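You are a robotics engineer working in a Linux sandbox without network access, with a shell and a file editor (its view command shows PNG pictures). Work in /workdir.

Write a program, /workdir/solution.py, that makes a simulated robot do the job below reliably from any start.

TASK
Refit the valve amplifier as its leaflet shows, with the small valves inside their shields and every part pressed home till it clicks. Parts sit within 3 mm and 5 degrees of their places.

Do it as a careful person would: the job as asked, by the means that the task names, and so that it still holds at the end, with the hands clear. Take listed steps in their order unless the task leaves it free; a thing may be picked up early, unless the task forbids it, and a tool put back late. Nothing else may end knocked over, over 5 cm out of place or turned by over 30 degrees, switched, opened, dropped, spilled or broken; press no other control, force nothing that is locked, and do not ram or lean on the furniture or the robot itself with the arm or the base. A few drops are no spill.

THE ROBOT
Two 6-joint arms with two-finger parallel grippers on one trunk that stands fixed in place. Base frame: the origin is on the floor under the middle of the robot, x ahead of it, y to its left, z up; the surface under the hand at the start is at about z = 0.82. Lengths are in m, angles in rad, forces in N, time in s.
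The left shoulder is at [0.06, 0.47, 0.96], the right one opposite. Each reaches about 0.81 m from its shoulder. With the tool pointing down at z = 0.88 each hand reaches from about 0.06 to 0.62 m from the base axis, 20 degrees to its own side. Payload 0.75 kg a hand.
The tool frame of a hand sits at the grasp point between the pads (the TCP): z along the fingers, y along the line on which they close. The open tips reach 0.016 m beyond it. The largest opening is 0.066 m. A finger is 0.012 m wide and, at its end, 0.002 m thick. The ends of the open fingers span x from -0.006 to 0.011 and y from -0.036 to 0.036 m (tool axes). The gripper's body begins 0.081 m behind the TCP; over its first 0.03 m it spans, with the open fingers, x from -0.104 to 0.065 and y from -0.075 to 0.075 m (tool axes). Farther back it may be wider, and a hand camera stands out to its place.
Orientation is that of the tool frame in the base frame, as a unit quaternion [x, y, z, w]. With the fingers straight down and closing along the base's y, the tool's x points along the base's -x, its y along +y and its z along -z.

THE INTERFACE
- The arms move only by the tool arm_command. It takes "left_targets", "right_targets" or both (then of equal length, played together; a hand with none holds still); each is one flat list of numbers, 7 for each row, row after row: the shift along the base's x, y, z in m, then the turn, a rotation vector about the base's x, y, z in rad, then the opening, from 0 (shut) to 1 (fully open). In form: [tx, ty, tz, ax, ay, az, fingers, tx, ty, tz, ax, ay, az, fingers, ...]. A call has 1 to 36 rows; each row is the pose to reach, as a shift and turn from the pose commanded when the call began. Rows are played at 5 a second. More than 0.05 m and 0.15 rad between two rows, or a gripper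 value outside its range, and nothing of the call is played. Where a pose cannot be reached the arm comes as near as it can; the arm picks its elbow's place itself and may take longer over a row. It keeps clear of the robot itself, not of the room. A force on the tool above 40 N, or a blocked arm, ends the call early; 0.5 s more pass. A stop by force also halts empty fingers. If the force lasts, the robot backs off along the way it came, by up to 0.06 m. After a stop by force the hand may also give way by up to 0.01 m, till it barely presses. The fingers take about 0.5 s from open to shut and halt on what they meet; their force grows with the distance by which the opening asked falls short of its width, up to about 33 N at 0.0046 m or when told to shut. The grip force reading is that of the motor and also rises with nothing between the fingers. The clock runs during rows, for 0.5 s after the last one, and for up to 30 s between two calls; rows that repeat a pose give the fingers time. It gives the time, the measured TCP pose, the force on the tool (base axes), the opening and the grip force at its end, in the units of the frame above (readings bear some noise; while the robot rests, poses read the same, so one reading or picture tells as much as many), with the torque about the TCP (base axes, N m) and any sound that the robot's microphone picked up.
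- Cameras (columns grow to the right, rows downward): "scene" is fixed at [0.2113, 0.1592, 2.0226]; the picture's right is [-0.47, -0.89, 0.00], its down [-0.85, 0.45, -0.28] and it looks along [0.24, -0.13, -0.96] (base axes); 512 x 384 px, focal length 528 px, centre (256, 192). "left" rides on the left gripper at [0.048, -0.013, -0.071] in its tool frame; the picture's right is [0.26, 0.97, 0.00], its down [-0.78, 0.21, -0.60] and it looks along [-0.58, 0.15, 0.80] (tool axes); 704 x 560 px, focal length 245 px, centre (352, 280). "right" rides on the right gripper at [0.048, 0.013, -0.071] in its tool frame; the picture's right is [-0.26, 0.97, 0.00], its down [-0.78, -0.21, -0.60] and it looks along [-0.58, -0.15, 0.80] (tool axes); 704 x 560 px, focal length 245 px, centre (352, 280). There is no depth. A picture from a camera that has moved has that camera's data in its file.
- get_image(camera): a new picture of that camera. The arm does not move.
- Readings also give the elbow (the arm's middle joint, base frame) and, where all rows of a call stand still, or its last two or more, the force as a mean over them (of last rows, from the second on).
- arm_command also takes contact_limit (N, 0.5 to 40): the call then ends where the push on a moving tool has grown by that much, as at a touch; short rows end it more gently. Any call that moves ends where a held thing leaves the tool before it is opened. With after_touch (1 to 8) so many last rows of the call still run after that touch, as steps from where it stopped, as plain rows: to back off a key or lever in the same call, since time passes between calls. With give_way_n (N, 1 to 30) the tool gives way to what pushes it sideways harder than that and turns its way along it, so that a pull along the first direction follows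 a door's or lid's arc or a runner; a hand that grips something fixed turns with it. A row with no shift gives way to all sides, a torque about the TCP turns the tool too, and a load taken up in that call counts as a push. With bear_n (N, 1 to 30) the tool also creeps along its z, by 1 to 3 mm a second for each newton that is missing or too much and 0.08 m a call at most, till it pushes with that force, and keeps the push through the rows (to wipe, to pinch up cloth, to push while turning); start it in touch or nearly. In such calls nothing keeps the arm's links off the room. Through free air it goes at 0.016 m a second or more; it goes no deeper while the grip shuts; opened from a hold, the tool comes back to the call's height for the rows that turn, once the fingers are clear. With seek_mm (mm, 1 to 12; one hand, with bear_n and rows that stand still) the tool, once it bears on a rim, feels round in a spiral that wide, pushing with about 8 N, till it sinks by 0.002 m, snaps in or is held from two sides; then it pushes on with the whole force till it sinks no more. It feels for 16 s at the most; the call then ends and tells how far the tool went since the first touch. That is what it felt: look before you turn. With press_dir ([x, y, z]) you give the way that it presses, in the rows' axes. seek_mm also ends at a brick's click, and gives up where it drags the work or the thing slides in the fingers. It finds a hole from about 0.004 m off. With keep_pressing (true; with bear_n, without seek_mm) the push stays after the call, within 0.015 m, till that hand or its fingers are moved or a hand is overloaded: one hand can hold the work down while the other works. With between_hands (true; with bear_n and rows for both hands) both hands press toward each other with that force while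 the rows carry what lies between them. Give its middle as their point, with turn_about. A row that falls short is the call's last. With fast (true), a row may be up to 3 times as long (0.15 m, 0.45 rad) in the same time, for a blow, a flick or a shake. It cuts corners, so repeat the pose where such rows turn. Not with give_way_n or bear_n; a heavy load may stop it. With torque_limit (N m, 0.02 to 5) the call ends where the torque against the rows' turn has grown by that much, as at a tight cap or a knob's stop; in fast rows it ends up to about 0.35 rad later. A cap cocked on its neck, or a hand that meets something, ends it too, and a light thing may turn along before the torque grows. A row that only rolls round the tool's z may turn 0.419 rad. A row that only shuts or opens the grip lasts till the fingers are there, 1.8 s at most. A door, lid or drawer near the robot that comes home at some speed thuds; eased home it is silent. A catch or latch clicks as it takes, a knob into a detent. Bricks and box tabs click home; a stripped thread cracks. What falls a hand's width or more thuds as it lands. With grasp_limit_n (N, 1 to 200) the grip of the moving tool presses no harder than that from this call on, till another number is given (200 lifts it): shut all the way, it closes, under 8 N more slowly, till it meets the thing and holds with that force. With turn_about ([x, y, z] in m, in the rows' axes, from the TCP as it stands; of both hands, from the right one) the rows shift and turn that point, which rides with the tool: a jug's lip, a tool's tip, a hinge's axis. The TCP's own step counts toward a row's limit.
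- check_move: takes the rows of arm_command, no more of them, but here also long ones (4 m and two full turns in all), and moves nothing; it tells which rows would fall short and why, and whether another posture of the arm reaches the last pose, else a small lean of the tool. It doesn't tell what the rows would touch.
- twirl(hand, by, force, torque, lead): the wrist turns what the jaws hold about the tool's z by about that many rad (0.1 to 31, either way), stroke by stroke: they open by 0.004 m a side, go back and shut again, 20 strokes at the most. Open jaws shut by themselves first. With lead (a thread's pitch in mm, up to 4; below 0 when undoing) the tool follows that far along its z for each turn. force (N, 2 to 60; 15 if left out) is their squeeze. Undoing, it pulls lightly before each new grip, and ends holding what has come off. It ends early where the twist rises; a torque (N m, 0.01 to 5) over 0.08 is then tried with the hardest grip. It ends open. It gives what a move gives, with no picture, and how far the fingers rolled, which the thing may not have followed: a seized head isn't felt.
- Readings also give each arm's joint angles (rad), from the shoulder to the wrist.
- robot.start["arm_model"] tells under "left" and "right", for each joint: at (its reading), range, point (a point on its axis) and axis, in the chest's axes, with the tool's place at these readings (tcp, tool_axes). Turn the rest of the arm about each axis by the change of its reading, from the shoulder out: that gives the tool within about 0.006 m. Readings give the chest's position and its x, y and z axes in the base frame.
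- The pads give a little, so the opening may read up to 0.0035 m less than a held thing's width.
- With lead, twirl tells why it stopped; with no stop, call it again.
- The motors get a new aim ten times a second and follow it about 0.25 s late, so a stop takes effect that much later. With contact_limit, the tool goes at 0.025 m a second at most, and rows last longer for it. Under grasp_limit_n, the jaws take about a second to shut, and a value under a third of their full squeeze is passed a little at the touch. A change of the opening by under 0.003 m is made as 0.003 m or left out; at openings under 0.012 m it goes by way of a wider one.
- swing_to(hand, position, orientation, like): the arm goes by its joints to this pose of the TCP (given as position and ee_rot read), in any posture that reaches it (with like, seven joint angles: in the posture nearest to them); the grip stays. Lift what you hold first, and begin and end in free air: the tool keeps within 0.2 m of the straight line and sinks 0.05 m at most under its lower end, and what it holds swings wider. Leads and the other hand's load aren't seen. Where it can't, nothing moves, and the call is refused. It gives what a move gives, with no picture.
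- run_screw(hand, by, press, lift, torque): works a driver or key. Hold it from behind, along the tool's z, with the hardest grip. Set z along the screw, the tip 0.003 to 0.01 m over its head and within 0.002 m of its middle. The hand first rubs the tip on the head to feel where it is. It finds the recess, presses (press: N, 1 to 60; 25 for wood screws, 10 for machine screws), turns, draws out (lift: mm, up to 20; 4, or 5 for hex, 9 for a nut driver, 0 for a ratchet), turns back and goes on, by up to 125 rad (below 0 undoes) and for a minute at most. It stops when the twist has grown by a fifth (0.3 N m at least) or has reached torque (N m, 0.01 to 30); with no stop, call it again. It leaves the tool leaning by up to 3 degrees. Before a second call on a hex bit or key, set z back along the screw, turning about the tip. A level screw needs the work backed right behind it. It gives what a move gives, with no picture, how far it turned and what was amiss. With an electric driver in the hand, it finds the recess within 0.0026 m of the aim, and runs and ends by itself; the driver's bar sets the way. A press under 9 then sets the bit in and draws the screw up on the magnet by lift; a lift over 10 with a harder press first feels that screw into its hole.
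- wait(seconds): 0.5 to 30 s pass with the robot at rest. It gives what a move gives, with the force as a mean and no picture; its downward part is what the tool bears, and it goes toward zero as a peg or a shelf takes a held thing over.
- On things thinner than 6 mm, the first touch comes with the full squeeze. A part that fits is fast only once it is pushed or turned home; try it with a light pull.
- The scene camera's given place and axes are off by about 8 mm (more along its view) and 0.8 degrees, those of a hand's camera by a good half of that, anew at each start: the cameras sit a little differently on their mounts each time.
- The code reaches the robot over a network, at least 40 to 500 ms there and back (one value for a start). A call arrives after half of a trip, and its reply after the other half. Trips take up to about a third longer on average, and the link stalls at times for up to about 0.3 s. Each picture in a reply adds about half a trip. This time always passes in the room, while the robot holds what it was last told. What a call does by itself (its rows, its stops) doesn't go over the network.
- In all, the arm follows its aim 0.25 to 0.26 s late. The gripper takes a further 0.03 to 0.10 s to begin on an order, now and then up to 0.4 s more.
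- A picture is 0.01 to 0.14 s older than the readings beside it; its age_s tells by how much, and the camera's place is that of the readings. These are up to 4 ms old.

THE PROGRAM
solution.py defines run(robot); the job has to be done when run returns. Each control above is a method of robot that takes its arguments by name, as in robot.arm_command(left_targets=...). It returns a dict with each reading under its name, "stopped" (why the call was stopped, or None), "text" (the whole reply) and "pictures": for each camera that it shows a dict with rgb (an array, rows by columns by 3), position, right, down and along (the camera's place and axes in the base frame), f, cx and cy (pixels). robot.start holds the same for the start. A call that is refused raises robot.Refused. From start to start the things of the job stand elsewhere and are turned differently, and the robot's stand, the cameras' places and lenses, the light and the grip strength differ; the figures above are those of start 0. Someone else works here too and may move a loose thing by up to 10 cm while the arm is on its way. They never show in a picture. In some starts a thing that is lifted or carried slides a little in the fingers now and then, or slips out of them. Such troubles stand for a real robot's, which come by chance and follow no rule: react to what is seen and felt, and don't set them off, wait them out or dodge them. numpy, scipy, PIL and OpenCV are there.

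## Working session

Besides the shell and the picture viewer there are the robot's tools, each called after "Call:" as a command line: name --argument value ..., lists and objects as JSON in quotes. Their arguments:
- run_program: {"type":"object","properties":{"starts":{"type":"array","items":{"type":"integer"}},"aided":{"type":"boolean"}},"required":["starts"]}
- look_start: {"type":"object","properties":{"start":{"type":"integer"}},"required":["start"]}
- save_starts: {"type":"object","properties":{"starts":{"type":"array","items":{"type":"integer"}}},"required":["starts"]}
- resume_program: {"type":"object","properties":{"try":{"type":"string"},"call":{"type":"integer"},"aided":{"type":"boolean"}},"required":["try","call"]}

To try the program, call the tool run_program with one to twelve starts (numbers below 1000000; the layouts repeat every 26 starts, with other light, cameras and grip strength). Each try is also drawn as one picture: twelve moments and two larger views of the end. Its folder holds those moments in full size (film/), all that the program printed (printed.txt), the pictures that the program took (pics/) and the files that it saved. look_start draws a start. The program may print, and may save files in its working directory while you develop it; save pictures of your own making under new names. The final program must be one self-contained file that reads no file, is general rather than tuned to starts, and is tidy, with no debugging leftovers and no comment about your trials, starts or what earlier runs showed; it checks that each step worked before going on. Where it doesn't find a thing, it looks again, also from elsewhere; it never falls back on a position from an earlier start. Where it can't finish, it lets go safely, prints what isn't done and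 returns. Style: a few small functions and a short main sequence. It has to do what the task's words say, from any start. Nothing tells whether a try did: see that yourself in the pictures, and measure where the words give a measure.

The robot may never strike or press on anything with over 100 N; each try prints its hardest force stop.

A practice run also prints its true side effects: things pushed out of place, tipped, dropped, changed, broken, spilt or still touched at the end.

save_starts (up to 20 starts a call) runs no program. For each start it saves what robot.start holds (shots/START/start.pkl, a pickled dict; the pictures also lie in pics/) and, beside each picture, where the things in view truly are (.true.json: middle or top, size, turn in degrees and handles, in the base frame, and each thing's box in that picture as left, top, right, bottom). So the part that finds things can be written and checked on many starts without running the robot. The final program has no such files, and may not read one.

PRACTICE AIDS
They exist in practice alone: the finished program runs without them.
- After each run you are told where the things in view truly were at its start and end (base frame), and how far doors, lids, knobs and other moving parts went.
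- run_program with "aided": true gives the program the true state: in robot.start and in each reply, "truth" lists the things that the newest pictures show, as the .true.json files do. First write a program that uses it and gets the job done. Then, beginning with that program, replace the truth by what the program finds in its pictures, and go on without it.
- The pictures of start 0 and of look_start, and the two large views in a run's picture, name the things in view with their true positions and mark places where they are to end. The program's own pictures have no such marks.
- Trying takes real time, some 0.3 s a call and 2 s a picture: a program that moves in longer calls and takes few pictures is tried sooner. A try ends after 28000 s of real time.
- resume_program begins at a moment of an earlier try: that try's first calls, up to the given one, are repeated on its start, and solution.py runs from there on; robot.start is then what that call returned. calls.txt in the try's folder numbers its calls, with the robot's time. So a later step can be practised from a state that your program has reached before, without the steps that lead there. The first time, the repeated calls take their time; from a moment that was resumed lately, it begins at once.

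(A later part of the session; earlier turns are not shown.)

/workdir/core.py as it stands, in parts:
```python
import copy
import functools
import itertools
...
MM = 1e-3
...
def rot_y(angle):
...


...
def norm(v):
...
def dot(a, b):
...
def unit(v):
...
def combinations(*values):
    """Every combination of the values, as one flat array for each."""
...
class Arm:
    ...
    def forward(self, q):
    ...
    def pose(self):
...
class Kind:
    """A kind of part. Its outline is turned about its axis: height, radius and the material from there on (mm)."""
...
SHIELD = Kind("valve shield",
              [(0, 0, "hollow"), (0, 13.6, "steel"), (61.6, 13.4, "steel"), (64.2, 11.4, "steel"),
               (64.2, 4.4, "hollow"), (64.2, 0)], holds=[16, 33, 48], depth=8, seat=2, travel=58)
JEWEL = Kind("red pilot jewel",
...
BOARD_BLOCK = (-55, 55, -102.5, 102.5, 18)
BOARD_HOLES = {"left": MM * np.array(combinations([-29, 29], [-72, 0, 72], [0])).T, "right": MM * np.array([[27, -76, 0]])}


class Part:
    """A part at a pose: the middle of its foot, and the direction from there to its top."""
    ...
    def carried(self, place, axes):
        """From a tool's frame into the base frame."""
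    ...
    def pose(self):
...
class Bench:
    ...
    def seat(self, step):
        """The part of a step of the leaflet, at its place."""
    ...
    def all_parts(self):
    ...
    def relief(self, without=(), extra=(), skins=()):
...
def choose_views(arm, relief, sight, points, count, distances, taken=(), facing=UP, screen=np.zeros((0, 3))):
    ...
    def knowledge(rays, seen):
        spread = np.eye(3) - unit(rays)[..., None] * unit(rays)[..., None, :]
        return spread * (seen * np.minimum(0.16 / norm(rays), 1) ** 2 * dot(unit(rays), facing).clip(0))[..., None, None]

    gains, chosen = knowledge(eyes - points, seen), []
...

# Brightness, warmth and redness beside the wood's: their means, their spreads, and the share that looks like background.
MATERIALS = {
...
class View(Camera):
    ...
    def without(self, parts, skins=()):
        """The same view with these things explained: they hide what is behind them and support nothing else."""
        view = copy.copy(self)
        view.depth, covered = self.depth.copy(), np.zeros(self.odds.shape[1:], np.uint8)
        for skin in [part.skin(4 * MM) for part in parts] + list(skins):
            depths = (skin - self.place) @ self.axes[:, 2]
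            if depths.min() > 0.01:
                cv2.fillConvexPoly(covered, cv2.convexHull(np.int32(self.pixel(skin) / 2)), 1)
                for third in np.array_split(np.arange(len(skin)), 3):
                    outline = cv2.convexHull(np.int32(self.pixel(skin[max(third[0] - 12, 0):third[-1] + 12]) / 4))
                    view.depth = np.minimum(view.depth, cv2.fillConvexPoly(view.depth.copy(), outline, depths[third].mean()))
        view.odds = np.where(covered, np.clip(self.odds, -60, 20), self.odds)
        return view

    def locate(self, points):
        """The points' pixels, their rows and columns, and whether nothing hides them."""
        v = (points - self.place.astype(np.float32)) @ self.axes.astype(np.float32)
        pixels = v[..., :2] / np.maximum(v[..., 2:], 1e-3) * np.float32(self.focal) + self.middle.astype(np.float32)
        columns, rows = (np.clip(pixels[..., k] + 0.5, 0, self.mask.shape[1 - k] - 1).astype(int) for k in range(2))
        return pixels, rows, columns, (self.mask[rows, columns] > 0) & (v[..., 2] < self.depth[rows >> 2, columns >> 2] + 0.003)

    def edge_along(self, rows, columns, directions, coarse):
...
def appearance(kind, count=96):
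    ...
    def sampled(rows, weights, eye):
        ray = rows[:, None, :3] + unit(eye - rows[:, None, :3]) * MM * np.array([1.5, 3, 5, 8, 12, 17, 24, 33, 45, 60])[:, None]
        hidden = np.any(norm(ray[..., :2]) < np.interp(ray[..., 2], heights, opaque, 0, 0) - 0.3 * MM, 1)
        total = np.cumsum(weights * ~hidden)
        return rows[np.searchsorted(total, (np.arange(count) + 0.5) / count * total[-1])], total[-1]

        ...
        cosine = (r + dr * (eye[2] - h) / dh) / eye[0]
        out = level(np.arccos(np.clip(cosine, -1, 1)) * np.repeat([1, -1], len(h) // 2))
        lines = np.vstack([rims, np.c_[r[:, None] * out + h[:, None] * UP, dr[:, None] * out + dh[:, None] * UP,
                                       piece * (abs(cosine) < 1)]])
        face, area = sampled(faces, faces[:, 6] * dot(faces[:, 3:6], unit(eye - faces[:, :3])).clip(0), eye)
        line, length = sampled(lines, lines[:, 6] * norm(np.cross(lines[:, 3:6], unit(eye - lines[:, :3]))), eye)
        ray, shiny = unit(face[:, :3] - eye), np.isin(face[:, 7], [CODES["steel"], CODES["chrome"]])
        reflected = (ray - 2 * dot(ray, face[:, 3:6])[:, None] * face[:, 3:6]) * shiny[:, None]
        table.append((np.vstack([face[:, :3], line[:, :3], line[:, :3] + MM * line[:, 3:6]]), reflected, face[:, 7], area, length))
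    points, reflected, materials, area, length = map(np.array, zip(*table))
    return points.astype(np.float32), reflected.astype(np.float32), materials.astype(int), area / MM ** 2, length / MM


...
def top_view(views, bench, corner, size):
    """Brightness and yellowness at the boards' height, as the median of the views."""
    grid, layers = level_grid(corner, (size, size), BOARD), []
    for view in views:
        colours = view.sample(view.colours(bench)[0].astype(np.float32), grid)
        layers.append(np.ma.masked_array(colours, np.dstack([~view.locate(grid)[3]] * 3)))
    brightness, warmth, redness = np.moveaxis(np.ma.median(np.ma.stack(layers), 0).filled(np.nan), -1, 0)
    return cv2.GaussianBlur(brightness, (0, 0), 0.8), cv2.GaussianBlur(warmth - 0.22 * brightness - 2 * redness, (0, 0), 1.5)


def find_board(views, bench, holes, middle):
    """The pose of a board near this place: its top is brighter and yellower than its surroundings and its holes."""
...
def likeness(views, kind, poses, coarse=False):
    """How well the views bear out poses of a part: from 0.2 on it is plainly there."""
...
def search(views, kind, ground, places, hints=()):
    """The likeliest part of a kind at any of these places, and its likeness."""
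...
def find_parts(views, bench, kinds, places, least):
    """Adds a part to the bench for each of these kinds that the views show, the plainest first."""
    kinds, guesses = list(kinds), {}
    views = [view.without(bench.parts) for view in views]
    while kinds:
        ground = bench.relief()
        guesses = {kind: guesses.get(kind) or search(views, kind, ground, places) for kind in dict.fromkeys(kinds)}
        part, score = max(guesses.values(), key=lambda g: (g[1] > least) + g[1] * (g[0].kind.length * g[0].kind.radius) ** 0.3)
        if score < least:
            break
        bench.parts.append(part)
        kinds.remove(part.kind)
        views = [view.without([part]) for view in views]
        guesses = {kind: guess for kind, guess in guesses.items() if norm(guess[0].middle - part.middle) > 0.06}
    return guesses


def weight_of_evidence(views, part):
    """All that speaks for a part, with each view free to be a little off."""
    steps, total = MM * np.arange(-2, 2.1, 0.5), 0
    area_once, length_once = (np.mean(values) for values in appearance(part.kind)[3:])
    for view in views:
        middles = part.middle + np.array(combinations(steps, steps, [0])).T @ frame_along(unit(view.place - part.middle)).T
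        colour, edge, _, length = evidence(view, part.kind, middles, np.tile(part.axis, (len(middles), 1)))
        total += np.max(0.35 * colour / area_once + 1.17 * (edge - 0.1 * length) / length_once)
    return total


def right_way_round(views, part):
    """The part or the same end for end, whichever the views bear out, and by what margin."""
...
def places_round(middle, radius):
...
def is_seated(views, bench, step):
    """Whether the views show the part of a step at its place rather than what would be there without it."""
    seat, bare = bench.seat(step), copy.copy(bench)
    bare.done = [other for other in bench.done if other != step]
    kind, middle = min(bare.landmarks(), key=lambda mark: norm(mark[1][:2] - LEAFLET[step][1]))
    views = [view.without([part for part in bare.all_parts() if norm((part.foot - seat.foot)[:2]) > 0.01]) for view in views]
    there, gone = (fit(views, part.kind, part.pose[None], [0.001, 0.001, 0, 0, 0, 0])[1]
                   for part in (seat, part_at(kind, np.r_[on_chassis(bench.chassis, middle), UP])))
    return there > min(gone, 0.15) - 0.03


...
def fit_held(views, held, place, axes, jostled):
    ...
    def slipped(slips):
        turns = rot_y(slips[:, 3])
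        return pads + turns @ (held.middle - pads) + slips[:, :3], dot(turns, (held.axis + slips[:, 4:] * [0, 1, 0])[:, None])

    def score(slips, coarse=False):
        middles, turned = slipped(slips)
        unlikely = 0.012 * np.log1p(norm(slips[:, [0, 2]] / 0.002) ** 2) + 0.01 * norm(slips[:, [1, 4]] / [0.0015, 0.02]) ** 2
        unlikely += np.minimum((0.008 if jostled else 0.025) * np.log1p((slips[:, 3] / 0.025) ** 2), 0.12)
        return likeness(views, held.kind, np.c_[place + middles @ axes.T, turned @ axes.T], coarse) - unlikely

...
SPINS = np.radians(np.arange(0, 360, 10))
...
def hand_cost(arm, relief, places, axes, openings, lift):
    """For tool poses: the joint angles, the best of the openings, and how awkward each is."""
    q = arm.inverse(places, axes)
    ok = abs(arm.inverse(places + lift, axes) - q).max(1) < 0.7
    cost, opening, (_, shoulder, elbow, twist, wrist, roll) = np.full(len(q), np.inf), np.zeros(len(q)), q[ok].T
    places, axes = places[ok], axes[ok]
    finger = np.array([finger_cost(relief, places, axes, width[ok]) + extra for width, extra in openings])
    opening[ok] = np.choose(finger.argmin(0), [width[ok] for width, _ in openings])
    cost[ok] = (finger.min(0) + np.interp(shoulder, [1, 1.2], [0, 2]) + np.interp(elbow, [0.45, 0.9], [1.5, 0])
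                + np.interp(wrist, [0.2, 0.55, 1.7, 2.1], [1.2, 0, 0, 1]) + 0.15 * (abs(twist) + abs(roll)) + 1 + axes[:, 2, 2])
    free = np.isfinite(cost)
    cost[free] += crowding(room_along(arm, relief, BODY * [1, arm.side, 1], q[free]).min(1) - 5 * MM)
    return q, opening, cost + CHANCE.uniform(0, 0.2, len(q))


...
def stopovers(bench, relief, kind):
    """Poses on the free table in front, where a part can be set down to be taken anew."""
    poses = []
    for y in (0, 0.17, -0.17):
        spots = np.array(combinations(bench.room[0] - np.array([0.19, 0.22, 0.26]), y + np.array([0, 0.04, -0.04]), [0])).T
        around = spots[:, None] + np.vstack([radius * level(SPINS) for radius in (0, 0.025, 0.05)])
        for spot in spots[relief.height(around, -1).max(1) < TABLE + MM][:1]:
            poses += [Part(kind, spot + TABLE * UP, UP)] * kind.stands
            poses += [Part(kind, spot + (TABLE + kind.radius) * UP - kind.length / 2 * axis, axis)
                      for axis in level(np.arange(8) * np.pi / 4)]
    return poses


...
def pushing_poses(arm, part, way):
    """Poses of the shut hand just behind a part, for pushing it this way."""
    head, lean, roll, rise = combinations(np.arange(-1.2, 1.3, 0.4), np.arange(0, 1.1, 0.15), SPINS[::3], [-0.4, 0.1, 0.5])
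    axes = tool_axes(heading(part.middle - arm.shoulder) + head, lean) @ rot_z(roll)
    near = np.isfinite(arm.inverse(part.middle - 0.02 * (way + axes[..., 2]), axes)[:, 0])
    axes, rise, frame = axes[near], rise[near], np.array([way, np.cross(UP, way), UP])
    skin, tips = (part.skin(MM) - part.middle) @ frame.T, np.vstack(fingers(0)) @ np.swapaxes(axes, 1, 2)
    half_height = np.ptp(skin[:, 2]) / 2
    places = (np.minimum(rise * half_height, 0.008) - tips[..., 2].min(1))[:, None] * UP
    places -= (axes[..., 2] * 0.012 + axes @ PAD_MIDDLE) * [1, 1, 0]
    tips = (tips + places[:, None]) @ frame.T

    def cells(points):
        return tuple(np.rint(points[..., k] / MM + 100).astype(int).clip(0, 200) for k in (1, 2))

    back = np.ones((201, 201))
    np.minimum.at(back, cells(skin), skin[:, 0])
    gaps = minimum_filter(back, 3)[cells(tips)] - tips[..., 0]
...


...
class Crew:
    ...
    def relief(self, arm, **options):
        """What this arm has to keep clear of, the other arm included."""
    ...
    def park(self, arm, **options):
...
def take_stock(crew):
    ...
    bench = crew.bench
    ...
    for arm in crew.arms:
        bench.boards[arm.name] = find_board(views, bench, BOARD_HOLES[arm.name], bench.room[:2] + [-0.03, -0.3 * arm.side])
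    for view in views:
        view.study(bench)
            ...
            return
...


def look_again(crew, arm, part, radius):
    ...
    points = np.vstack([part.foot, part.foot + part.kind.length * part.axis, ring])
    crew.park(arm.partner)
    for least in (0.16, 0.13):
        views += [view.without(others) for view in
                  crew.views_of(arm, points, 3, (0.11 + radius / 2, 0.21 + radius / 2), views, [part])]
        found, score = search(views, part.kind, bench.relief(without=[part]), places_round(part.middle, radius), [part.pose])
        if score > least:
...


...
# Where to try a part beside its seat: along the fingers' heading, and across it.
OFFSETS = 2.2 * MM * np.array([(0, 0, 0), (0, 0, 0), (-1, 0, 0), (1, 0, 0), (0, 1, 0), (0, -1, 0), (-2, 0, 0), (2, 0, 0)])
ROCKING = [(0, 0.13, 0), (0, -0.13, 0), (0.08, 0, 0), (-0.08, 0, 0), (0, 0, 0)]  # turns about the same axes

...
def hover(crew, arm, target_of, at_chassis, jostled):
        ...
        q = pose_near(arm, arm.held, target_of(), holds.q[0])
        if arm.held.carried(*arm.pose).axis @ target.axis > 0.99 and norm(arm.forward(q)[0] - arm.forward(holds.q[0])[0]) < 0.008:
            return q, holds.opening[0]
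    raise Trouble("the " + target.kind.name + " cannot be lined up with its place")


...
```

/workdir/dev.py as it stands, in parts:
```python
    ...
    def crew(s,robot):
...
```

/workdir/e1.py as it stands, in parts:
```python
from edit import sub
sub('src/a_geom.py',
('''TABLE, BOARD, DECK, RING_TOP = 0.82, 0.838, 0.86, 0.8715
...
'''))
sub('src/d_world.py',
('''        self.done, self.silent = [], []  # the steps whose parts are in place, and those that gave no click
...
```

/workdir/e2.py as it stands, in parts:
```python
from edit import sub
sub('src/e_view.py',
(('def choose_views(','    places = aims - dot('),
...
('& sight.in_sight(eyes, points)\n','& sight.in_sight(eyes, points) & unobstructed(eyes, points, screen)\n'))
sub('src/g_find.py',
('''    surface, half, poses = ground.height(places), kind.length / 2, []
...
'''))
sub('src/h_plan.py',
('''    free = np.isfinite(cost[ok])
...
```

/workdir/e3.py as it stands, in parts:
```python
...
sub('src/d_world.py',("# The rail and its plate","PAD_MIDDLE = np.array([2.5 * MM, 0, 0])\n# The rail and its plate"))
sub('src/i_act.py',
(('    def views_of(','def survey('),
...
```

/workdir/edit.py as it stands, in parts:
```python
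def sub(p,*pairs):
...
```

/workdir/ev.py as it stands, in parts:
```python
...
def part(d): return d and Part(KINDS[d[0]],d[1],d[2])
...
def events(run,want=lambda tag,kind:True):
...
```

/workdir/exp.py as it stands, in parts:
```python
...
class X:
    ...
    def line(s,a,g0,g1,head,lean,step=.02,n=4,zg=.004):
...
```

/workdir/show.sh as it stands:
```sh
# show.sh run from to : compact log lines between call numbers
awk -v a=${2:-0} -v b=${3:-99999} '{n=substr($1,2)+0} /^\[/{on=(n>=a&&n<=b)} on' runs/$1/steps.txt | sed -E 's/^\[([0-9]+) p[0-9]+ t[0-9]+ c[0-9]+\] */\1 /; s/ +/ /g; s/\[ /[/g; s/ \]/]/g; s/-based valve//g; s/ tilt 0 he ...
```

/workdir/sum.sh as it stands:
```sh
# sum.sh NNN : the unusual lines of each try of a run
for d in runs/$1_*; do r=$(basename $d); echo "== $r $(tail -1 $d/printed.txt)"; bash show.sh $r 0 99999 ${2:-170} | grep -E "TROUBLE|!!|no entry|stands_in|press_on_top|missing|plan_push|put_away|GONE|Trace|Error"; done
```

View /workdir/v/m1.jpg

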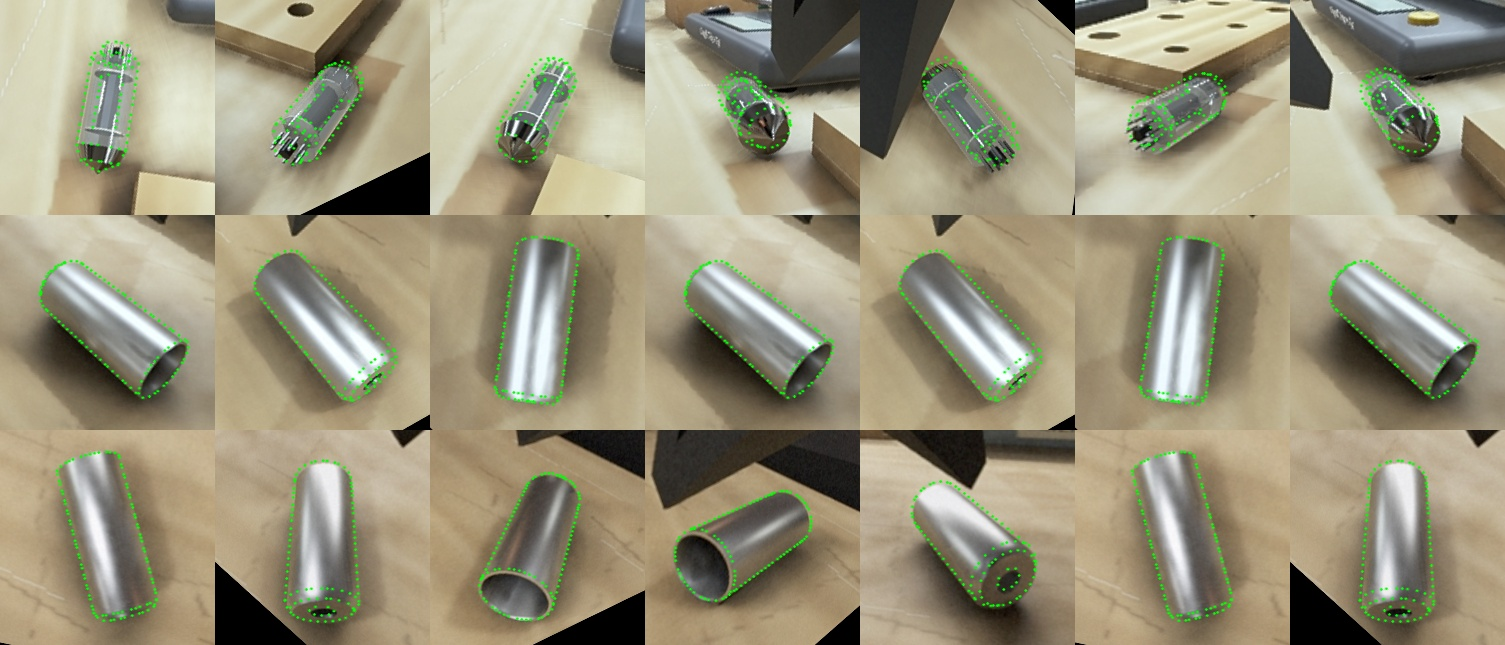

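```bash
cd /workdir && cat > tway2.py <<'E'
from ev import *
E=[]
for run in sorted(os.listdir('runs')):
    if run[:3] not in('020','022'): continue
    for e in events(run,lambda tag,k:tag=='look' and k is SHIELD):
        for v in e['views']: v.rgb=None
        if norm(e['true']['mid']-e['part'].middle)<.01: E.append((e['part'],e['views']))
def kind(ri,r0,r1,hb,rt,rh,H,top='steel'): return Kind('x',[(0,0,'hollow')]+[(0,ri,'steel')]*(ri>0)+[(0,r0,'steel'),(hb,r1,'steel'),(H,rt,top),(H,rh,'hollow'),(H,0)])
for p in [(0,13.9,13.9,61,10.5,4.7,64.5),(0,13.6,13.4,61.6,11.4,4.4,64.2),(12.3,13.6,13.4,61.6,11.4,4.4,64.2),(11.8,13.6,13.4,61.6,11.4,4.4,64.2),(12.8,13.6,13.4,61.6,11.4,4.4,64.2),(12.3,13.6,13.4,61.6,11.,4.4,64.2),(12.3,13.6,13.4,61.6,11.4,4.,64.2)]:
    k=kind(*p);M=[];S=[]
    for q,V in E:
        f,m=right_way_round(V,Part(k,q.foot,q.axis));M.append(m*np.sign(f.axis@q.axis));S.append(likeness(V,k,f.pose[None])[0])
    M=np.array(M);ly=np.array([abs(q.axis[2])<.5 for q,_ in E])
    print(p,'lying',np.sort(M[ly])[:6],M[ly].mean().round(2),'standing',np.sort(M[~ly])[:3],M[~ly].mean().round(2),'s',np.mean(S).round(3))
E
python tway2.py
```

```text
(0, 13.9, 13.9, 61, 10.5, 4.7, 64.5) lying [-0.02  0.26  0.26  0.27  0.27  0.28] 0.33 standing [0.24 0.25 0.26] 0.38 s 0.319
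(0, 13.6, 13.4, 61.6, 11.4, 4.4, 64.2) lying [-0.03  0.05  0.17  0.22  0.24  0.33] 0.4 standing [0.53 0.58 0.65] 0.89 s 0.376
(12.3, 13.6, 13.4, 61.6, 11.4, 4.4, 64.2) lying [0.12 0.35 0.35 0.37 0.48 0.48] 0.61 standing [0.33 0.39 0.42] 0.62 s 0.373
(11.8, 13.6, 13.4, 61.6, 11.4, 4.4, 64.2) lying [0.2  0.26 0.31 0.33 0.42 0.43] 0.56 standing [0.3  0.39 0.41] 0.57 s 0.373
(12.8, 13.6, 13.4, 61.6, 11.4, 4.4, 64.2) lying [0.18 0.18 0.28 0.29 0.38 0.41] 0.55 standing [0.35 0.41 0.44] 0.64 s 0.373
(12.3, 13.6, 13.4, 61.6, 11.0, 4.4, 64.2) lying [0.14 0.27 0.29 0.41 0.43 0.56] 0.58 standing [0.11 0.21 0.24] 0.46 s 0.365
(12.3, 13.6, 13.4, 61.6, 11.4, 4.0, 64.2) lying [0.08 0.33 0.34 0.36 0.37 0.45] 0.54 standing [0.19 0.34 0.36] 0.53 s 0.368
```

```bash
cd /workdir && python - <<'E'
from edit import sub
sub('src/a_geom.py',("import copy\n",'''"""Refits the valve amplifier.

The arms are calibrated on the chassis's empty sockets, and the loose parts are found by fitting their outlines to the
hands' pictures. In the leaflet's order each part is then gripped, sighted over its place by both hands' cameras and
pressed in till it clicks. After any mishap the hands are emptied, and the chassis and the bench are looked over anew.
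The main sequence is at the end of the file.
"""

import copy
'''))
sub('src/d_world.py',
('''[(0, 0, "hollow"), (0, 13.6, "steel"), (61.6, 13.4, "steel"), (64.2, 11.4, "steel"),
''','''[(0, 0, "hollow"), (0, 12.3, "steel"), (0, 13.6, "steel"), (61.6, 13.4, "steel"), (64.2, 11.4, "steel"),
'''),
('''[0])).T, "right": MM''','''[0])).T,
               "right": MM'''))
sub('src/e_view.py',
("        return spread * (seen * np.minimum(0.16 / norm(rays), 1) ** 2 * dot(unit(rays), facing).clip(0))[..., None, None]\n",
 "        worth = seen * np.minimum(0.16 / norm(rays), 1) ** 2 * dot(unit(rays), facing).clip(0)\n        return spread * worth[..., None, None]\n"))
sub('src/f_sight.py',
("beside the wood's: their means, their spreads, and","beside the wood's: means, spreads, and"),
("                    view.depth = np.minimum(view.depth, cv2.fillConvexPoly(view.depth.copy(), outline, depths[third].mean()))\n",
 "                    drawn = cv2.fillConvexPoly(view.depth.copy(), outline, depths[third].mean())\n                    view.depth = np.minimum(view.depth, drawn)\n"),
("        return pixels, rows, columns, (self.mask[rows, columns] > 0) & (v[..., 2] < self.depth[rows >> 2, columns >> 2] + 0.003)\n",
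 "        in_front = v[..., 2] < self.depth[rows >> 2, columns >> 2] + 0.003\n        return pixels, rows, columns, (self.mask[rows, columns] > 0) & in_front\n"),
("        ray = rows[:, None, :3] + unit(eye - rows[:, None, :3]) * MM * np.array([1.5, 3, 5, 8, 12, 17, 24, 33, 45, 60])[:, None]\n",
 "        reaches = MM * np.array([1.5, 3, 5, 8, 12, 17, 24, 33, 45, 60])[:, None]\n        ray = rows[:, None, :3] + reaches * unit(eye - rows[:, None, :3])\n"),
("        table.append((np.vstack([face[:, :3], line[:, :3], line[:, :3] + MM * line[:, 3:6]]), reflected, face[:, 7], area, length))\n",
 "        points = np.vstack([face[:, :3], line[:, :3], line[:, :3] + MM * line[:, 3:6]])\n        table.append((points, reflected, face[:, 7], area, length))\n"))
sub('src/g_find.py',
("    return cv2.GaussianBlur(brightness, (0, 0), 0.8), cv2.GaussianBlur(warmth - 0.22 * brightness - 2 * redness, (0, 0), 1.5)\n",
 "    yellowness = warmth - 0.22 * brightness - 2 * redness\n    return cv2.GaussianBlur(brightness, (0, 0), 0.8), cv2.GaussianBlur(yellowness, (0, 0), 1.5)\n"),
("key=lambda g: (g[1] > least) + g[1] * (g[0].kind.length * g[0].kind.radius) ** 0.3)","key=lambda guess: plainness(*guess))"),
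('''the plainest first."""
''','''the plainest first."""
    def plainness(part, score):
        return (score > least) + score * (part.kind.length * part.kind.radius) ** 0.3

'''),
("    steps, total = MM * np.arange(-2, 2.1, 0.5), 0\n","    steps = MM * np.arange(-2, 2.1, 0.5)\n    shifts, total = np.array(combinations(steps, steps, [0])).T, 0\n"),
("part.middle + np.array(combinations(steps, steps, [0])).T @ frame","part.middle + shifts @ frame"),
("    views = [view.without([part for part in bare.all_parts() if norm((part.foot - seat.foot)[:2]) > 0.01]) for view in views]\n",
 "    others = [part for part in bare.all_parts() if norm((part.foot - seat.foot)[:2]) > 0.01]\n    views = [view.without(others) for view in views]\n"),
("""        turns = rot_y(slips[:, 3])
        return pads + turns @ (held.middle - pads) + slips[:, :3], dot(turns, (held.axis + slips[:, 4:] * [0, 1, 0])[:, None])
""","""        turns, tipped = rot_y(slips[:, 3]), held.axis + slips[:, 4:] * [0, 1, 0]
        return pads + turns @ (held.middle - pads) + slips[:, :3], dot(turns, tipped[:, None])
"""),
(" / 0.002) ** 2) + 0.01 * norm(slips"," / 0.002) ** 2)\n        unlikely += 0.01 * norm(slips"))
sub('src/h_plan.py',
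("[1.2, 0, 0, 1]) + 0.15 * (abs(twist)","[1.2, 0, 0, 1])\n                + 0.15 * (abs(twist)"),
("""    poses = []
    for y in (0, 0.17, -0.17):
        spots = np.array(combinations(bench.room[0] - np.array([0.19, 0.22, 0.26]), y""","""    poses, xs = [], bench.room[0] - np.array([0.19, 0.22, 0.26])
    for y in (0, 0.17, -0.17):
        spots = np.array(combinations(xs, y"""),
("np.arange(0, 1.1, 0.15), SPINS[::3], [-0.4","np.arange(0, 1.1, 0.15), SPINS[::3],\n                                          [-0.4"))
sub('src/i_act.py',
("        bench.boards[arm.name] = find_board(views, bench, BOARD_HOLES[arm.name], bench.room[:2] + [-0.03, -0.3 * arm.side])\n",
 "        own_side = bench.room[:2] + [-0.03, -0.3 * arm.side]\n        bench.boards[arm.name] = find_board(views, bench, BOARD_HOLES[arm.name], own_side)\n"),
("""    crew.park(arm.partner)
    for least in (0.16, 0.13):""","""    ground, places = bench.relief(without=[part]), places_round(part.middle, radius)
    crew.park(arm.partner)
    for least in (0.16, 0.13):"""),
("search(views, part.kind, bench.relief(without=[part]), places_round(part.middle, radius), [part.pose])","search(views, part.kind, ground, places, [part.pose])"),
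("(0, 1, 0), (0, -1, 0), (-2, 0, 0)","(0, 1, 0), (0, -1, 0),\n                               (-2, 0, 0)"),
("        if arm.held.carried(*arm.pose).axis @ target.axis > 0.99 and norm(arm.forward(q)[0] - arm.forward(holds.q[0])[0]) < 0.008:\n",
 "        correction = norm(arm.forward(q)[0] - arm.forward(holds.q[0])[0])\n        if arm.held.carried(*arm.pose).axis @ target.axis > 0.99 and correction < 0.008:\n"))
E
python build.py && python lint.py core.py && python tred.py && cat tsearch.py | head -30
```

```text
once: ['numpy']
        background = np.mean([likelihood(colours, wood) for wood in WOOD], 0) + 0.5 * shaded * likelihood(colours, SHADE)
[0. 0. 1.] 0.24104372616598224
[0. 0. 1.] inf [-0.46  0.    0.5 ] 0.021
[-0.7   0.7  -0.13] 0.36369778229382743
[-0.7   0.7  -0.13] 1.3796380191750894 [-0.4   1.39  0.68] 0.012
from data import *
from core import *
import sys
ORDER=[CAPACITOR,RED,JEWEL,BLACK,BLACK,SHIELD,SHIELD,BROWN,BROWN,SMALL,SMALL,CREAM]
def one(run):
    V,b,T=load(run,'survey');B=dict(b.boards);b.boards={};t0=time.time();o=run[-2:]+' boards '
    W=[v['view'] for v in V]
    for h,s in(('left',1),('right',-1)):
        b.boards[h]=p=find_board([v['view'] for v in V if v['h']==h],b,BOARD_HOLES[h],b.room[:2]+[-.03,.3*s]);o+=str((p-B[h])*[1000,1000,57]) if h in B else ''
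    for w in W: w.study(b)
    places=b.room[:2]+np.array(combinations(np.arange(-.3,.2,.005),np.arange(-.56,.56,.005))).T;places=places[b.relief().height(places)<BOARD+MM];R=[];t1=time.time()
    find_parts(W,b,ORDER,places,0);W=[w.without(b.parts) for w in W]
    for p in sorted(b.parts,key=lambda p:ORDER.index(p.kind)):
        k,s=p.kind,p.score
        t=min([t for t in T if t['name']==k.name],key=lambda t:norm(t['p']-p.middle));e=(p.middle-t['p'])*1000;tilt=np.degrees(np.arccos(p.axis[2]))
        R.append(dict(t,mid=p.middle,axis=p.axis,s=s,e=e,h='left' if t['p'][1]>b.room[1] else 'right'))
        if norm(e)>4 or abs(tilt-t['tilt'])>6: o+=f"\n   {k.name} {e} tilt {tilt:.0f}/{t['tilt']} s {s:.2f}"
    F=[search(W,k,b.relief(),places)[1] for k in KINDS.values()] if 'false' in sys.argv else []
    print(o,'\n ',np.array([r['s'] for r in R]),np.array(F),round(t1-t0),round(time.time()-t1),flush=True)
    return R
if __name__=='__main__':
    R=dict(zip(RUNS,multiprocessing.Pool(2).map(one,RUNS,1)));pickle.dump(R,open('v/found.pkl','wb'))
    for n in KINDS:
        e=np.array([r['e'] for x in R.values() for r in x if r['name']==n and norm(r['e'])<5]);print(n,e.mean(0),e.std(0))
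```

Call:
run_program --starts '[46,47,48,49,55,91]' --aided true

```text
start 46: the program ran to its end; ended at 1342 s after 585 calls; force stops 0; side effects: none; picture: runs/023_start46/film.png
truly, at the start (base frame, m): red-based valve middle [0.595, 0.349, 0.878], turned -100.0 degrees; blue capacitor middle [0.583, 0.278, 0.861], turned -100.0 degrees; black-based valve middle [0.571, 0.207, 0.872], turned -100.0 degrees; black-based valve middle [0.514, 0.216, 0.872], turned -100.0 degrees; small valve middle [0.538, 0.358, 0.858], turned -100.0 degrees; small valve middle [0.526, 0.287, 0.858], turned -100.0 degrees; valve shield middle [0.631, -0.25, 0.87], turned -95.0 degrees; valve shield middle [0.615, -0.343, 0.852], turned 30.0 degrees; red pilot jewel middle [0.573, -0.438, 0.829], turned 67.0 degrees; cream knob middle [0.573, -0.245, 0.847], turned -95.0 degrees; brown knob middle [0.561, -0.331, 0.847], turned 108.0 degrees; brown knob middle [0.542, -0.375, 0.847], turned -159.0 degrees; padded envelope middle [0.35, -0.81, 0.827], turned -88.0 degrees; postal scale power switch middle [0.525, 0.645, 0.851], turned to -10.0 degrees (shut -10.0, open 10.0); thank-you card middle [0.58, -0.71, 0.82], turned -90.0 degrees; postal scale tare button middle [0.525, 0.48, 0.849], slid to -0.0 (shut 0.0, open 0.003)
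truly, at the end (base frame, m): red-based valve middle [0.627, 0.02, 0.914], turned -50.0 degrees; blue capacitor middle [0.627, -0.047, 0.897], turned 2.0 degrees; black-based valve middle [0.572, -0.097, 0.907], turned -150.0 degrees; black-based valve middle [0.572, -0.027, 0.907], turned -50.0 degrees; small valve middle [0.572, 0.103, 0.893], turned -120.0 degrees; valve shield middle [0.572, 0.103, 0.895], turned -51.0 degrees; valve shield middle [0.572, 0.043, 0.895], turned 175.0 degrees; red pilot jewel middle [0.522, 0.103, 0.882], turned -149.0 degrees; cream knob middle [0.523, 0.043, 0.874], turned -54.0 degrees; brown knob middle [0.522, -0.097, 0.874], turned 98.0 degrees; brown knob middle [0.522, -0.027, 0.874], turned -140.0 degrees; postal scale tare button middle [0.525, 0.48, 0.849], slid to -0.0 (shut 0.0, open 0.003); padded envelope middle [0.35, -0.81, 0.827], turned -88.0 degrees; valve board middle [0.553, 0.283, 0.829], turned -100.0 degrees; postal scale middle [0.65, 0.56, 0.843], turned -90.0 degrees; knob board middle [0.595, -0.319, 0.829], turned -95.0 degrees
truly, parts that move: postal scale power switch turns from -10 (shut) to 10 (open) degrees: -10 at the start, -10 to -10 on the way, -10 at the end; postal scale tare button slides from 0 (shut) to 3 (open) mm: -0 at the start, -0 to -0 on the way, -0 at the end; barcode scanner power switch turns from -10 (shut) to 10 (open) degrees: -10 at the start, -10 to -10 on the way, -10 at the end; impulse sealer arm turns from -48 (shut) to 0 (open) degrees: -48 at the start, -48 to -48 on the way, -48 at the end; impulse sealer timer dial turns from 0 (shut) to 120 (open) degrees: 0 at the start, 0 to 0 on the way, 0 at the end
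calls 585 pics 129 cpu 157 real 2798 MB 401

start 47: the program ran to its end; ended at 1577 s after 691 calls; force stops 0; side effects: none; picture: runs/023_start47/film.png
truly, at the start (base frame, m): red-based valve middle [0.564, 0.346, 0.878], turned -91.0 degrees; blue capacitor middle [0.562, 0.274, 0.861], turned -91.0 degrees; black-based valve middle [0.56, 0.202, 0.872], turned -91.0 degrees; black-based valve middle [0.502, 0.204, 0.872], turned -91.0 degrees; small valve middle [0.506, 0.348, 0.858], turned -91.0 degrees; small valve middle [0.504, 0.276, 0.858], turned -91.0 degrees; valve shield middle [0.657, -0.192, 0.852], turned 27.0 degrees; valve shield middle [0.644, -0.319, 0.852], turned 123.0 degrees; red pilot jewel middle [0.575, -0.405, 0.829], turned 87.0 degrees; cream knob middle [0.594, -0.233, 0.847], turned -70.0 degrees; brown knob middle [0.566, -0.319, 0.847], turned 100.0 degrees; brown knob middle [0.578, -0.357, 0.847], turned -90.0 degrees; postal scale power switch middle [0.525, 0.645, 0.851], turned to -10.0 degrees (shut -10.0, open 10.0); amplifier chassis middle [0.58, -0.005, 0.864], turned -90.0 degrees; postal scale tare button middle [0.525, 0.48, 0.849], slid to -0.0 (shut 0.0, open 0.003); knob board middle [0.607, -0.285, 0.829], turned -90.0 degrees
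truly, at the end (base frame, m): red-based valve middle [0.627, 0.02, 0.914], turned -42.0 degrees; blue capacitor middle [0.627, -0.047, 0.897], turned 112.0 degrees; black-based valve middle [0.573, -0.098, 0.908], turned -131.0 degrees; black-based valve middle [0.572, -0.027, 0.907], turned 179.0 degrees; small valve middle [0.572, 0.103, 0.893], turned -122.0 degrees; valve shield middle [0.572, 0.043, 0.895], turned 74.0 degrees; valve shield middle [0.572, 0.103, 0.895], turned -135.0 degrees; red pilot jewel middle [0.522, 0.103, 0.882], turned -138.0 degrees; cream knob middle [0.523, 0.043, 0.874], turned -89.0 degrees; brown knob middle [0.522, -0.097, 0.874], turned 110.0 degrees; brown knob middle [0.522, -0.027, 0.874], turned -179.0 degrees; postal scale tare button middle [0.525, 0.48, 0.849], slid to -0.0 (shut 0.0, open 0.003); postal scale power switch middle [0.525, 0.645, 0.851], turned to -10.0 degrees (shut -10.0, open 10.0); padded envelope middle [0.35, -0.81, 0.827], turned -88.0 degrees; valve board middle [0.533, 0.275, 0.829], turned -91.0 degrees; thank-you card middle [0.58, -0.71, 0.82], turned -90.0 degrees
truly, parts that move: postal scale power switch turns from -10 (shut) to 10 (open) degrees: -10 at the start, -10 to -10 on the way, -10 at the end; postal scale tare button slides from 0 (shut) to 3 (open) mm: -0 at the start, -0 to -0 on the way, -0 at the end; barcode scanner power switch turns from -10 (shut) to 10 (open) degrees: -10 at the start, -10 to -10 on the way, -10 at the end; impulse sealer arm turns from -48 (shut) to 0 (open) degrees: -48 at the start, -48 to -48 on the way, -48 at the end; tape gun tape roll turns from 0 (shut) to 360 (open) degrees: 0 at the start, 0 to 0 on the way, 0 at the end; impulse sealer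 timer dial turns from 0 (shut) to 120 (open) degrees: 0 at the start, 0 to 0 on the way, 0 at the end
Trouble: the blue capacitor cannot be put there as it is held
calls 691 pics 171 cpu 202 real 3521 MB 424

start 48: the program ran to its end; ended at 1898 s after 829 calls; force stops 0; side effects: none; picture: runs/023_start48/film.png
truly, at the start (base frame, m): red-based valve middle [0.595, 0.267, 0.878], turned -90.0 degrees; blue capacitor middle [0.595, 0.195, 0.861], turned -90.0 degrees; black-based valve middle [0.594, 0.123, 0.872], turned -90.0 degrees; black-based valve middle [0.536, 0.124, 0.872], turned -90.0 degrees; small valve middle [0.537, 0.268, 0.858], turned -90.0 degrees; small valve middle [0.537, 0.196, 0.858], turned -90.0 degrees; valve shield middle [0.585, -0.294, 0.852], turned 177.0 degrees; valve shield middle [0.587, -0.388, 0.87], turned -77.0 degrees; red pilot jewel middle [0.603, -0.458, 0.846], turned -77.0 degrees; cream knob middle [0.504, -0.309, 0.847], turned -24.0 degrees; brown knob middle [0.585, -0.539, 0.829], turned -8.0 degrees; brown knob middle [0.521, -0.451, 0.847], turned 42.0 degrees; padded envelope middle [0.35, -0.91, 0.827], turned -88.0 degrees; postal scale power switch middle [0.524, 0.545, 0.851], turned to -10.0 degrees (shut -10.0, open 10.0); thank-you card middle [0.58, -0.81, 0.82], turned -90.0 degrees; postal scale tare button middle [0.525, 0.38, 0.849], slid to -0.0 (shut 0.0, open 0.003)
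truly, at the end (base frame, m): red-based valve middle [0.627, -0.08, 0.914], turned 72.0 degrees; blue capacitor middle [0.627, -0.147, 0.897], turned 48.0 degrees; black-based valve middle [0.574, -0.197, 0.908], turned -108.0 degrees; black-based valve middle [0.571, -0.127, 0.907], turned -171.0 degrees; valve shield middle [0.572, -0.057, 0.895], turned -164.0 degrees; valve shield middle [0.572, 0.003, 0.895], turned -84.0 degrees; red pilot jewel middle [0.522, 0.003, 0.882], turned -67.0 degrees; cream knob middle [0.523, -0.057, 0.874], turned -14.0 degrees; brown knob middle [0.522, -0.197, 0.874], turned 72.0 degrees; brown knob middle [0.522, -0.127, 0.874], turned 51.0 degrees; postal scale power switch middle [0.524, 0.545, 0.851], turned to -10.0 degrees (shut -10.0, open 10.0); postal scale tare button middle [0.525, 0.38, 0.849], slid to -0.0 (shut 0.0, open 0.003); knob board middle [0.558, -0.395, 0.829], turned -77.0 degrees
truly, parts that move: postal scale power switch turns from -10 (shut) to 10 (open) degrees: -10 at the start, -10 to -10 on the way, -10 at the end; postal scale tare button slides from 0 (shut) to 3 (open) mm: -0 at the start, -0 to -0 on the way, -0 at the end; barcode scanner power switch turns from -10 (shut) to 10 (open) degrees: -10 at the start, -10 to -10 on the way, -10 at the end; impulse sealer arm turns from -48 (shut) to 0 (open) degrees: -48 at the start, -48 to -48 on the way, -48 at the end; impulse sealer timer dial turns from 0 (shut) to 120 (open) degrees: 0 at the start, 0 to 0 on the way, 0 at the end; tape gun tape roll turns from 0 (shut) to 360 (open) degrees: 0 at the start, 0 to 0 on the way, 0 at the end
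Trouble: the red-based valve is off its place
Trouble: the black-based valve is off its place
calls 829 pics 201 cpu 244 real 3963 MB 425

start 49: the program ran to its end; ended at 1703 s after 637 calls; force stops 0; side effects: none; picture: runs/023_start49/film.png
truly, at the start (base frame, m): red-based valve middle [0.563, 0.322, 0.878], turned -79.0 degrees; blue capacitor middle [0.577, 0.252, 0.861], turned -79.0 degrees; black-based valve middle [0.591, 0.181, 0.872], turned -79.0 degrees; black-based valve middle [0.535, 0.17, 0.872], turned -79.0 degrees; small valve middle [0.506, 0.311, 0.858], turned -79.0 degrees; small valve middle [0.52, 0.24, 0.858], turned -79.0 degrees; valve shield middle [0.612, -0.34, 0.852], turned 108.0 degrees; valve shield middle [0.44, -0.411, 0.834], turned 173.0 degrees; red pilot jewel middle [0.532, -0.46, 0.829], turned -177.0 degrees; cream knob middle [0.531, -0.262, 0.835], turned 98.0 degrees; brown knob middle [0.484, -0.341, 0.829], turned -14.0 degrees; brown knob middle [0.61, -0.516, 0.829], turned -107.0 degrees; postal scale power switch middle [0.525, 0.595, 0.851], turned to -10.0 degrees (shut -10.0, open 10.0); amplifier chassis middle [0.58, -0.055, 0.864], turned -90.0 degrees; postal scale tare button middle [0.525, 0.43, 0.849], slid to -0.0 (shut 0.0, open 0.003); postal scale middle [0.65, 0.51, 0.843], turned -90.0 degrees
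truly, at the end (base frame, m): red-based valve middle [0.627, -0.031, 0.914], turned -139.0 degrees; blue capacitor middle [0.627, -0.098, 0.897], turned 83.0 degrees; black-based valve middle [0.572, -0.147, 0.907], turned 103.0 degrees; black-based valve middle [0.572, -0.077, 0.907], turned -149.0 degrees; valve shield middle [0.572, -0.007, 0.895], turned -148.0 degrees; valve shield middle [0.572, 0.053, 0.895], turned 162.0 degrees; red pilot jewel middle [0.522, 0.053, 0.882], turned -143.0 degrees; cream knob middle [0.523, -0.007, 0.874], turned -89.0 degrees; brown knob middle [0.522, -0.147, 0.874], turned -58.0 degrees; brown knob middle [0.522, -0.077, 0.874], turned 180.0 degrees; postal scale tare button middle [0.525, 0.43, 0.849], slid to -0.0 (shut 0.0, open 0.003); knob board middle [0.608, -0.36, 0.829], turned -91.0 degrees; padded envelope middle [0.35, -0.86, 0.827], turned -88.0 degrees; postal scale middle [0.65, 0.51, 0.843], turned -90.0 degrees
truly, parts that move: postal scale power switch turns from -10 (shut) to 10 (open) degrees: -10 at the start, -10 to -10 on the way, -10 at the end; postal scale tare button slides from 0 (shut) to 3 (open) mm: -0 at the start, -0 to -0 on the way, -0 at the end; barcode scanner power switch turns from -10 (shut) to 10 (open) degrees: -10 at the start, -10 to -10 on the way, -10 at the end; impulse sealer timer dial turns from 0 (shut) to 120 (open) degrees: 0 at the start, 0 to 0 on the way, 0 at the end; impulse sealer arm turns from -48 (shut) to 0 (open) degrees: -48 at the start, -48 to -48 on the way, -48 at the end; tape gun tape roll turns from 0 (shut) to 360 (open) degrees: 0 at the start, 0 to 0 on the way, 0 at the end
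calls 637 pics 144 cpu 161 real 3675 MB 403

start 55: the program ran to its end; ended at 1409 s after 555 calls; force stops 0; side effects: none; picture: runs/023_start55/film.png
truly, at the start (base frame, m): red-based valve middle [0.559, 0.248, 0.878], turned -89.0 degrees; blue capacitor middle [0.56, 0.176, 0.861], turned -89.0 degrees; black-based valve middle [0.562, 0.104, 0.872], turned -89.0 degrees; black-based valve middle [0.504, 0.103, 0.872], turned -89.0 degrees; small valve middle [0.501, 0.247, 0.858], turned -89.0 degrees; small valve middle [0.502, 0.175, 0.858], turned -89.0 degrees; valve shield middle [0.624, -0.311, 0.87], turned -102.0 degrees; valve shield middle [0.609, -0.382, 0.87], turned -102.0 degrees; red pilot jewel middle [0.52, -0.486, 0.829], turned 28.0 degrees; cream knob middle [0.592, -0.43, 0.847], turned -12.0 degrees; brown knob middle [0.552, -0.369, 0.847], turned -102.0 degrees; brown knob middle [0.552, -0.292, 0.847], turned 69.0 degrees; postal scale tare button middle [0.525, 0.38, 0.849], slid to -0.0 (shut 0.0, open 0.003); postal scale middle [0.65, 0.46, 0.843], turned -90.0 degrees; amplifier chassis middle [0.58, -0.105, 0.864], turned -90.0 degrees
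truly, at the end (base frame, m): red-based valve middle [0.627, -0.08, 0.914], turned 82.0 degrees; blue capacitor middle [0.627, -0.147, 0.897], turned 82.0 degrees; black-based valve middle [0.572, -0.197, 0.907], turned -49.0 degrees; black-based valve middle [0.572, -0.127, 0.907], turned -149.0 degrees; valve shield middle [0.572, -0.057, 0.895], turned -152.0 degrees; valve shield middle [0.572, 0.003, 0.895], turned -109.0 degrees; red pilot jewel middle [0.522, 0.003, 0.882], turned -171.0 degrees; cream knob middle [0.523, -0.057, 0.874], turned -2.0 degrees; brown knob middle [0.522, -0.127, 0.874], turned -93.0 degrees; brown knob middle [0.522, -0.197, 0.874], turned 48.0 degrees; postal scale tare button middle [0.525, 0.38, 0.849], slid to -0.0 (shut 0.0, open 0.003); knob board middle [0.58, -0.375, 0.829], turned -102.0 degrees; postal scale middle [0.65, 0.46, 0.843], turned -90.0 degrees
truly, parts that move: postal scale tare button slides from 0 (shut) to 3 (open) mm: -0 at the start, -0 to -0 on the way, -0 at the end; barcode scanner power switch turns from -10 (shut) to 10 (open) degrees: -10 at the start, -10 to -10 on the way, -10 at the end; postal scale power switch turns from -10 (shut) to 10 (open) degrees: -10 at the start, -10 to -10 on the way, -10 at the end; impulse sealer timer dial turns from 0 (shut) to 120 (open) degrees: 0 at the start, 0 to 0 on the way, 0 at the end; impulse sealer arm turns from -48 (shut) to 0 (open) degrees: -48 at the start, -48 to -48 on the way, -48 at the end; tape gun tape roll turns from 0 (shut) to 360 (open) degrees: 0 at the start, 0 to 0 on the way, 0 at the end
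calls 555 pics 128 cpu 137 real 3029 MB 402

start 91: the program ran to its end; ended at 1405 s after 614 calls; force stops 0; side effects: none; picture: runs/023_start91/film.png
truly, at the start (base frame, m): red-based valve middle [0.566, 0.262, 0.878], turned -92.0 degrees; blue capacitor middle [0.563, 0.19, 0.861], turned -92.0 degrees; black-based valve middle [0.56, 0.118, 0.872], turned -92.0 degrees; black-based valve middle [0.502, 0.121, 0.872], turned -92.0 degrees; small valve middle [0.508, 0.265, 0.858], turned -92.0 degrees; small valve middle [0.505, 0.193, 0.858], turned -92.0 degrees; valve shield middle [0.638, -0.297, 0.852], turned 125.0 degrees; valve shield middle [0.628, -0.408, 0.852], turned -173.0 degrees; red pilot jewel middle [0.636, -0.456, 0.846], turned -86.0 degrees; cream knob middle [0.505, -0.276, 0.829], turned 168.0 degrees; brown knob middle [0.554, -0.427, 0.847], turned 135.0 degrees; brown knob middle [0.603, -0.54, 0.829], turned 111.0 degrees; postal scale power switch middle [0.525, 0.545, 0.851], turned to -10.0 degrees (shut -10.0, open 10.0); amplifier chassis middle [0.58, -0.105, 0.864], turned -90.0 degrees; postal scale tare button middle [0.525, 0.38, 0.849], slid to -0.0 (shut 0.0, open 0.003); postal scale middle [0.65, 0.46, 0.843], turned -90.0 degrees
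truly, at the end (base frame, m): red-based valve middle [0.627, -0.08, 0.914], turned 82.0 degrees; blue capacitor middle [0.627, -0.147, 0.897], turned 7.0 degrees; black-based valve middle [0.572, -0.197, 0.907], turned -63.0 degrees; black-based valve middle [0.572, -0.127, 0.907], turned -142.0 degrees; valve shield middle [0.572, 0.003, 0.895], turned -155.0 degrees; valve shield middle [0.572, -0.057, 0.895], turned 174.0 degrees; red pilot jewel middle [0.522, 0.003, 0.882], turned -34.0 degrees; cream knob middle [0.523, -0.057, 0.874], turned -118.0 degrees; brown knob middle [0.522, -0.127, 0.874], turned 146.0 degrees; brown knob middle [0.522, -0.197, 0.874], turned -59.0 degrees; postal scale power switch middle [0.525, 0.545, 0.851], turned to -10.0 degrees (shut -10.0, open 10.0); postal scale tare button middle [0.525, 0.38, 0.849], slid to -0.0 (shut 0.0, open 0.003); knob board middle [0.602, -0.386, 0.829], turned -86.0 degrees; postal scale middle [0.65, 0.46, 0.843], turned -90.0 degrees
truly, parts that move: postal scale power switch turns from -10 (shut) to 10 (open) degrees: -10 at the start, -10 to -10 on the way, -10 at the end; postal scale tare button slides from 0 (shut) to 3 (open) mm: -0 at the start, -0 to -0 on the way, -0 at the end; barcode scanner power switch turns from -10 (shut) to 10 (open) degrees: -10 at the start, -10 to -10 on the way, -10 at the end; impulse sealer timer dial turns from 0 (shut) to 120 (open) degrees: 0 at the start, 0 to 0 on the way, 0 at the end; impulse sealer arm turns from -48 (shut) to 0 (open) degrees: -48 at the start, -48 to -48 on the way, -48 at the end
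calls 614 pics 137 cpu 157 real 3129 MB 402
```

```bash
cd /workdir && bash sum.sh 023 | grep -v plan_push; for d in runs/023_*; do echo -n "$(grep -c 'heard: snap' $d/steps.txt) "; done; echo; bash show.sh 023_start47 0 999 170 | awk '/STEP 2/{c++} c==1' | head -20;  bash show.sh 023_start48 0 999 170 | grep -B4 -A1 TROUBLE
```

```text
== 023_start46 calls 585 pics 129 cpu 157 real 2798 MB 401
== 023_start47 calls 691 pics 171 cpu 202 real 3521 MB 424
178 no entry [0. 0. 0.]
185 TROUBLE fit_part the cap cannot be put there as it is held
187 put_away
287 no entry [0. 0. 0.]
== 023_start48 calls 829 pics 201 cpu 244 real 3963 MB 425
87 TROUBLE fit_part the red is off its place
259 no entry [0. 0. 0.]
280 no entry [0. 0. 0.]
300 no entry [-2.2 0. 0.]
354 no entry [0. 0. 0.]
389 TROUBLE fit_part the black is off its place
792 no entry [0. 0. 0.]
== 023_start49 calls 637 pics 144 cpu 161 real 3675 MB 403
600 no entry [0. 0. 0.]
== 023_start55 calls 555 pics 128 cpu 137 real 3029 MB 402
== 023_start91 calls 614 pics 137 cpu 157 real 3129 MB 402
369 no entry [0. 0. 0.]
12 12 12 12 12 12 
112 STEP 2 cap
118 look cap [-17.2 280.6 41.5] 0.55 3 way 1.10 err [-0.9 1.5 0.5] tt 0
118 plan 9.0 left hf [-32.2 0. 49.4] ang 40.0 to cap [-190. -161.8 15.] tilt 90 head 90
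125 picked w 29.2 hf [-33.2 -0. 48.8] ang 40.0 settle 1x [-0.3 -0.9 0.5] 0.2d last [-0.2 -0.2 0.]
132 held [0.2 -1.4 -0.4] turn 0.5 s 0.40 tilt 90.2 err [-1.5 0.8 -1.4] tt 90 
136 set down
156 look cap [-182.2 -62.7 13.6] tilt 63 head 55 0.20 10 way -0.04 0.14 0.05 err [-1.8 -0.8 -2.4] tt 90
156 plan 4.1 right hf [49.3 0. 35.] ang -60.0 to cap [45. -41.3 76.5]
163 picked w 29.2 hf [49.5 0. 34.9] ang -60.0 settle 1x [0.4 -0.2 -0.] 0.2d last [3. 3.6 0.]
169 held [-1. -0.1 -0.6] [-0.2 -0.1 -0.1] [-2. -1.6 -0.4] turn 0.4 s 0.17 tilt 0.6 err [-1.7 1.8 1.1] tt 25 ch [0.5 -0.2 0.2] 0.21 
177 bear 14 sunk [-0.6 -0.5 -0.5 -0.1 0.8] [2.5, 1.9, 15.9] settle 2x [-0.2 -0. -1.3] 0.4d
178 no entry [0. 0. 0.]
185 held [-0.6 -0.1 -0.5] [0. 0.5 -0.3] [-5.3 -14.7 1.7] turn 27.6 s 0.25 tilt 27.5 err [-1.9 2.3 -2.1] tt 27 ch [0.2 -0.8 0.] 0.21 
185 TROUBLE fit_part the cap cannot be put there as it is held
187 put_away
193 held [1.1 -0.9 -0.3] turn 0.7 s 0.45 tilt 89.5 err [-0.2 0.1 -1.9] tt 90 
198 set down
213 inspect 1:0.18/0.13 ch [0.1 -0. 0.2] 0.28 
213 take_stock
247 boards {'left': array([-46.4, 280.7, -2.]), 'right': array([21.9, -279.1, 0.])}
76 cap [17.3 299.3 41.5]; shield [1.2 -188.8 31.6] tilt 90 head -96; black [-41.2 229.6 52.]; cream knob [-79.6 -202.6 27.] tilt 0 head -0; red [18.9 371.6 58.5]; shield 
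76 STEP 1 red
83 look red [20.5 376.6 58.5] 0.23 3 way inf err [1.8 4.8 0.5] tt 0
83 plan 8.8 left hf [-34.8 0. 51.4] ang 40.0 to red [-190. -55.9 19.] tilt 90 head 135
87 TROUBLE fit_part the red is off its place
105 inspect ch [0.1 -0.2 -0.] 0.21 
--
377 bear 31 sunk [6.5 6.9 10.5] [3.6, 4.3, 20.4] heard: snap 
380 STEP 4 black
386 look black [19.5 238.6 52.] 0.24 3 way inf err [3.2 10.8 0.] tt 0
386 plan 9.1 left hf [-52.9 0. 40.] ang 60.0 to black [-190. 114.1 15.3] tilt 90 head 180
389 TROUBLE fit_part the black is off its place
407 inspect 1:0.18/0.1 2:0.38/0.05 3:0.19/0.04 ch [0.2 -0.1 -0.] 0.22 
```

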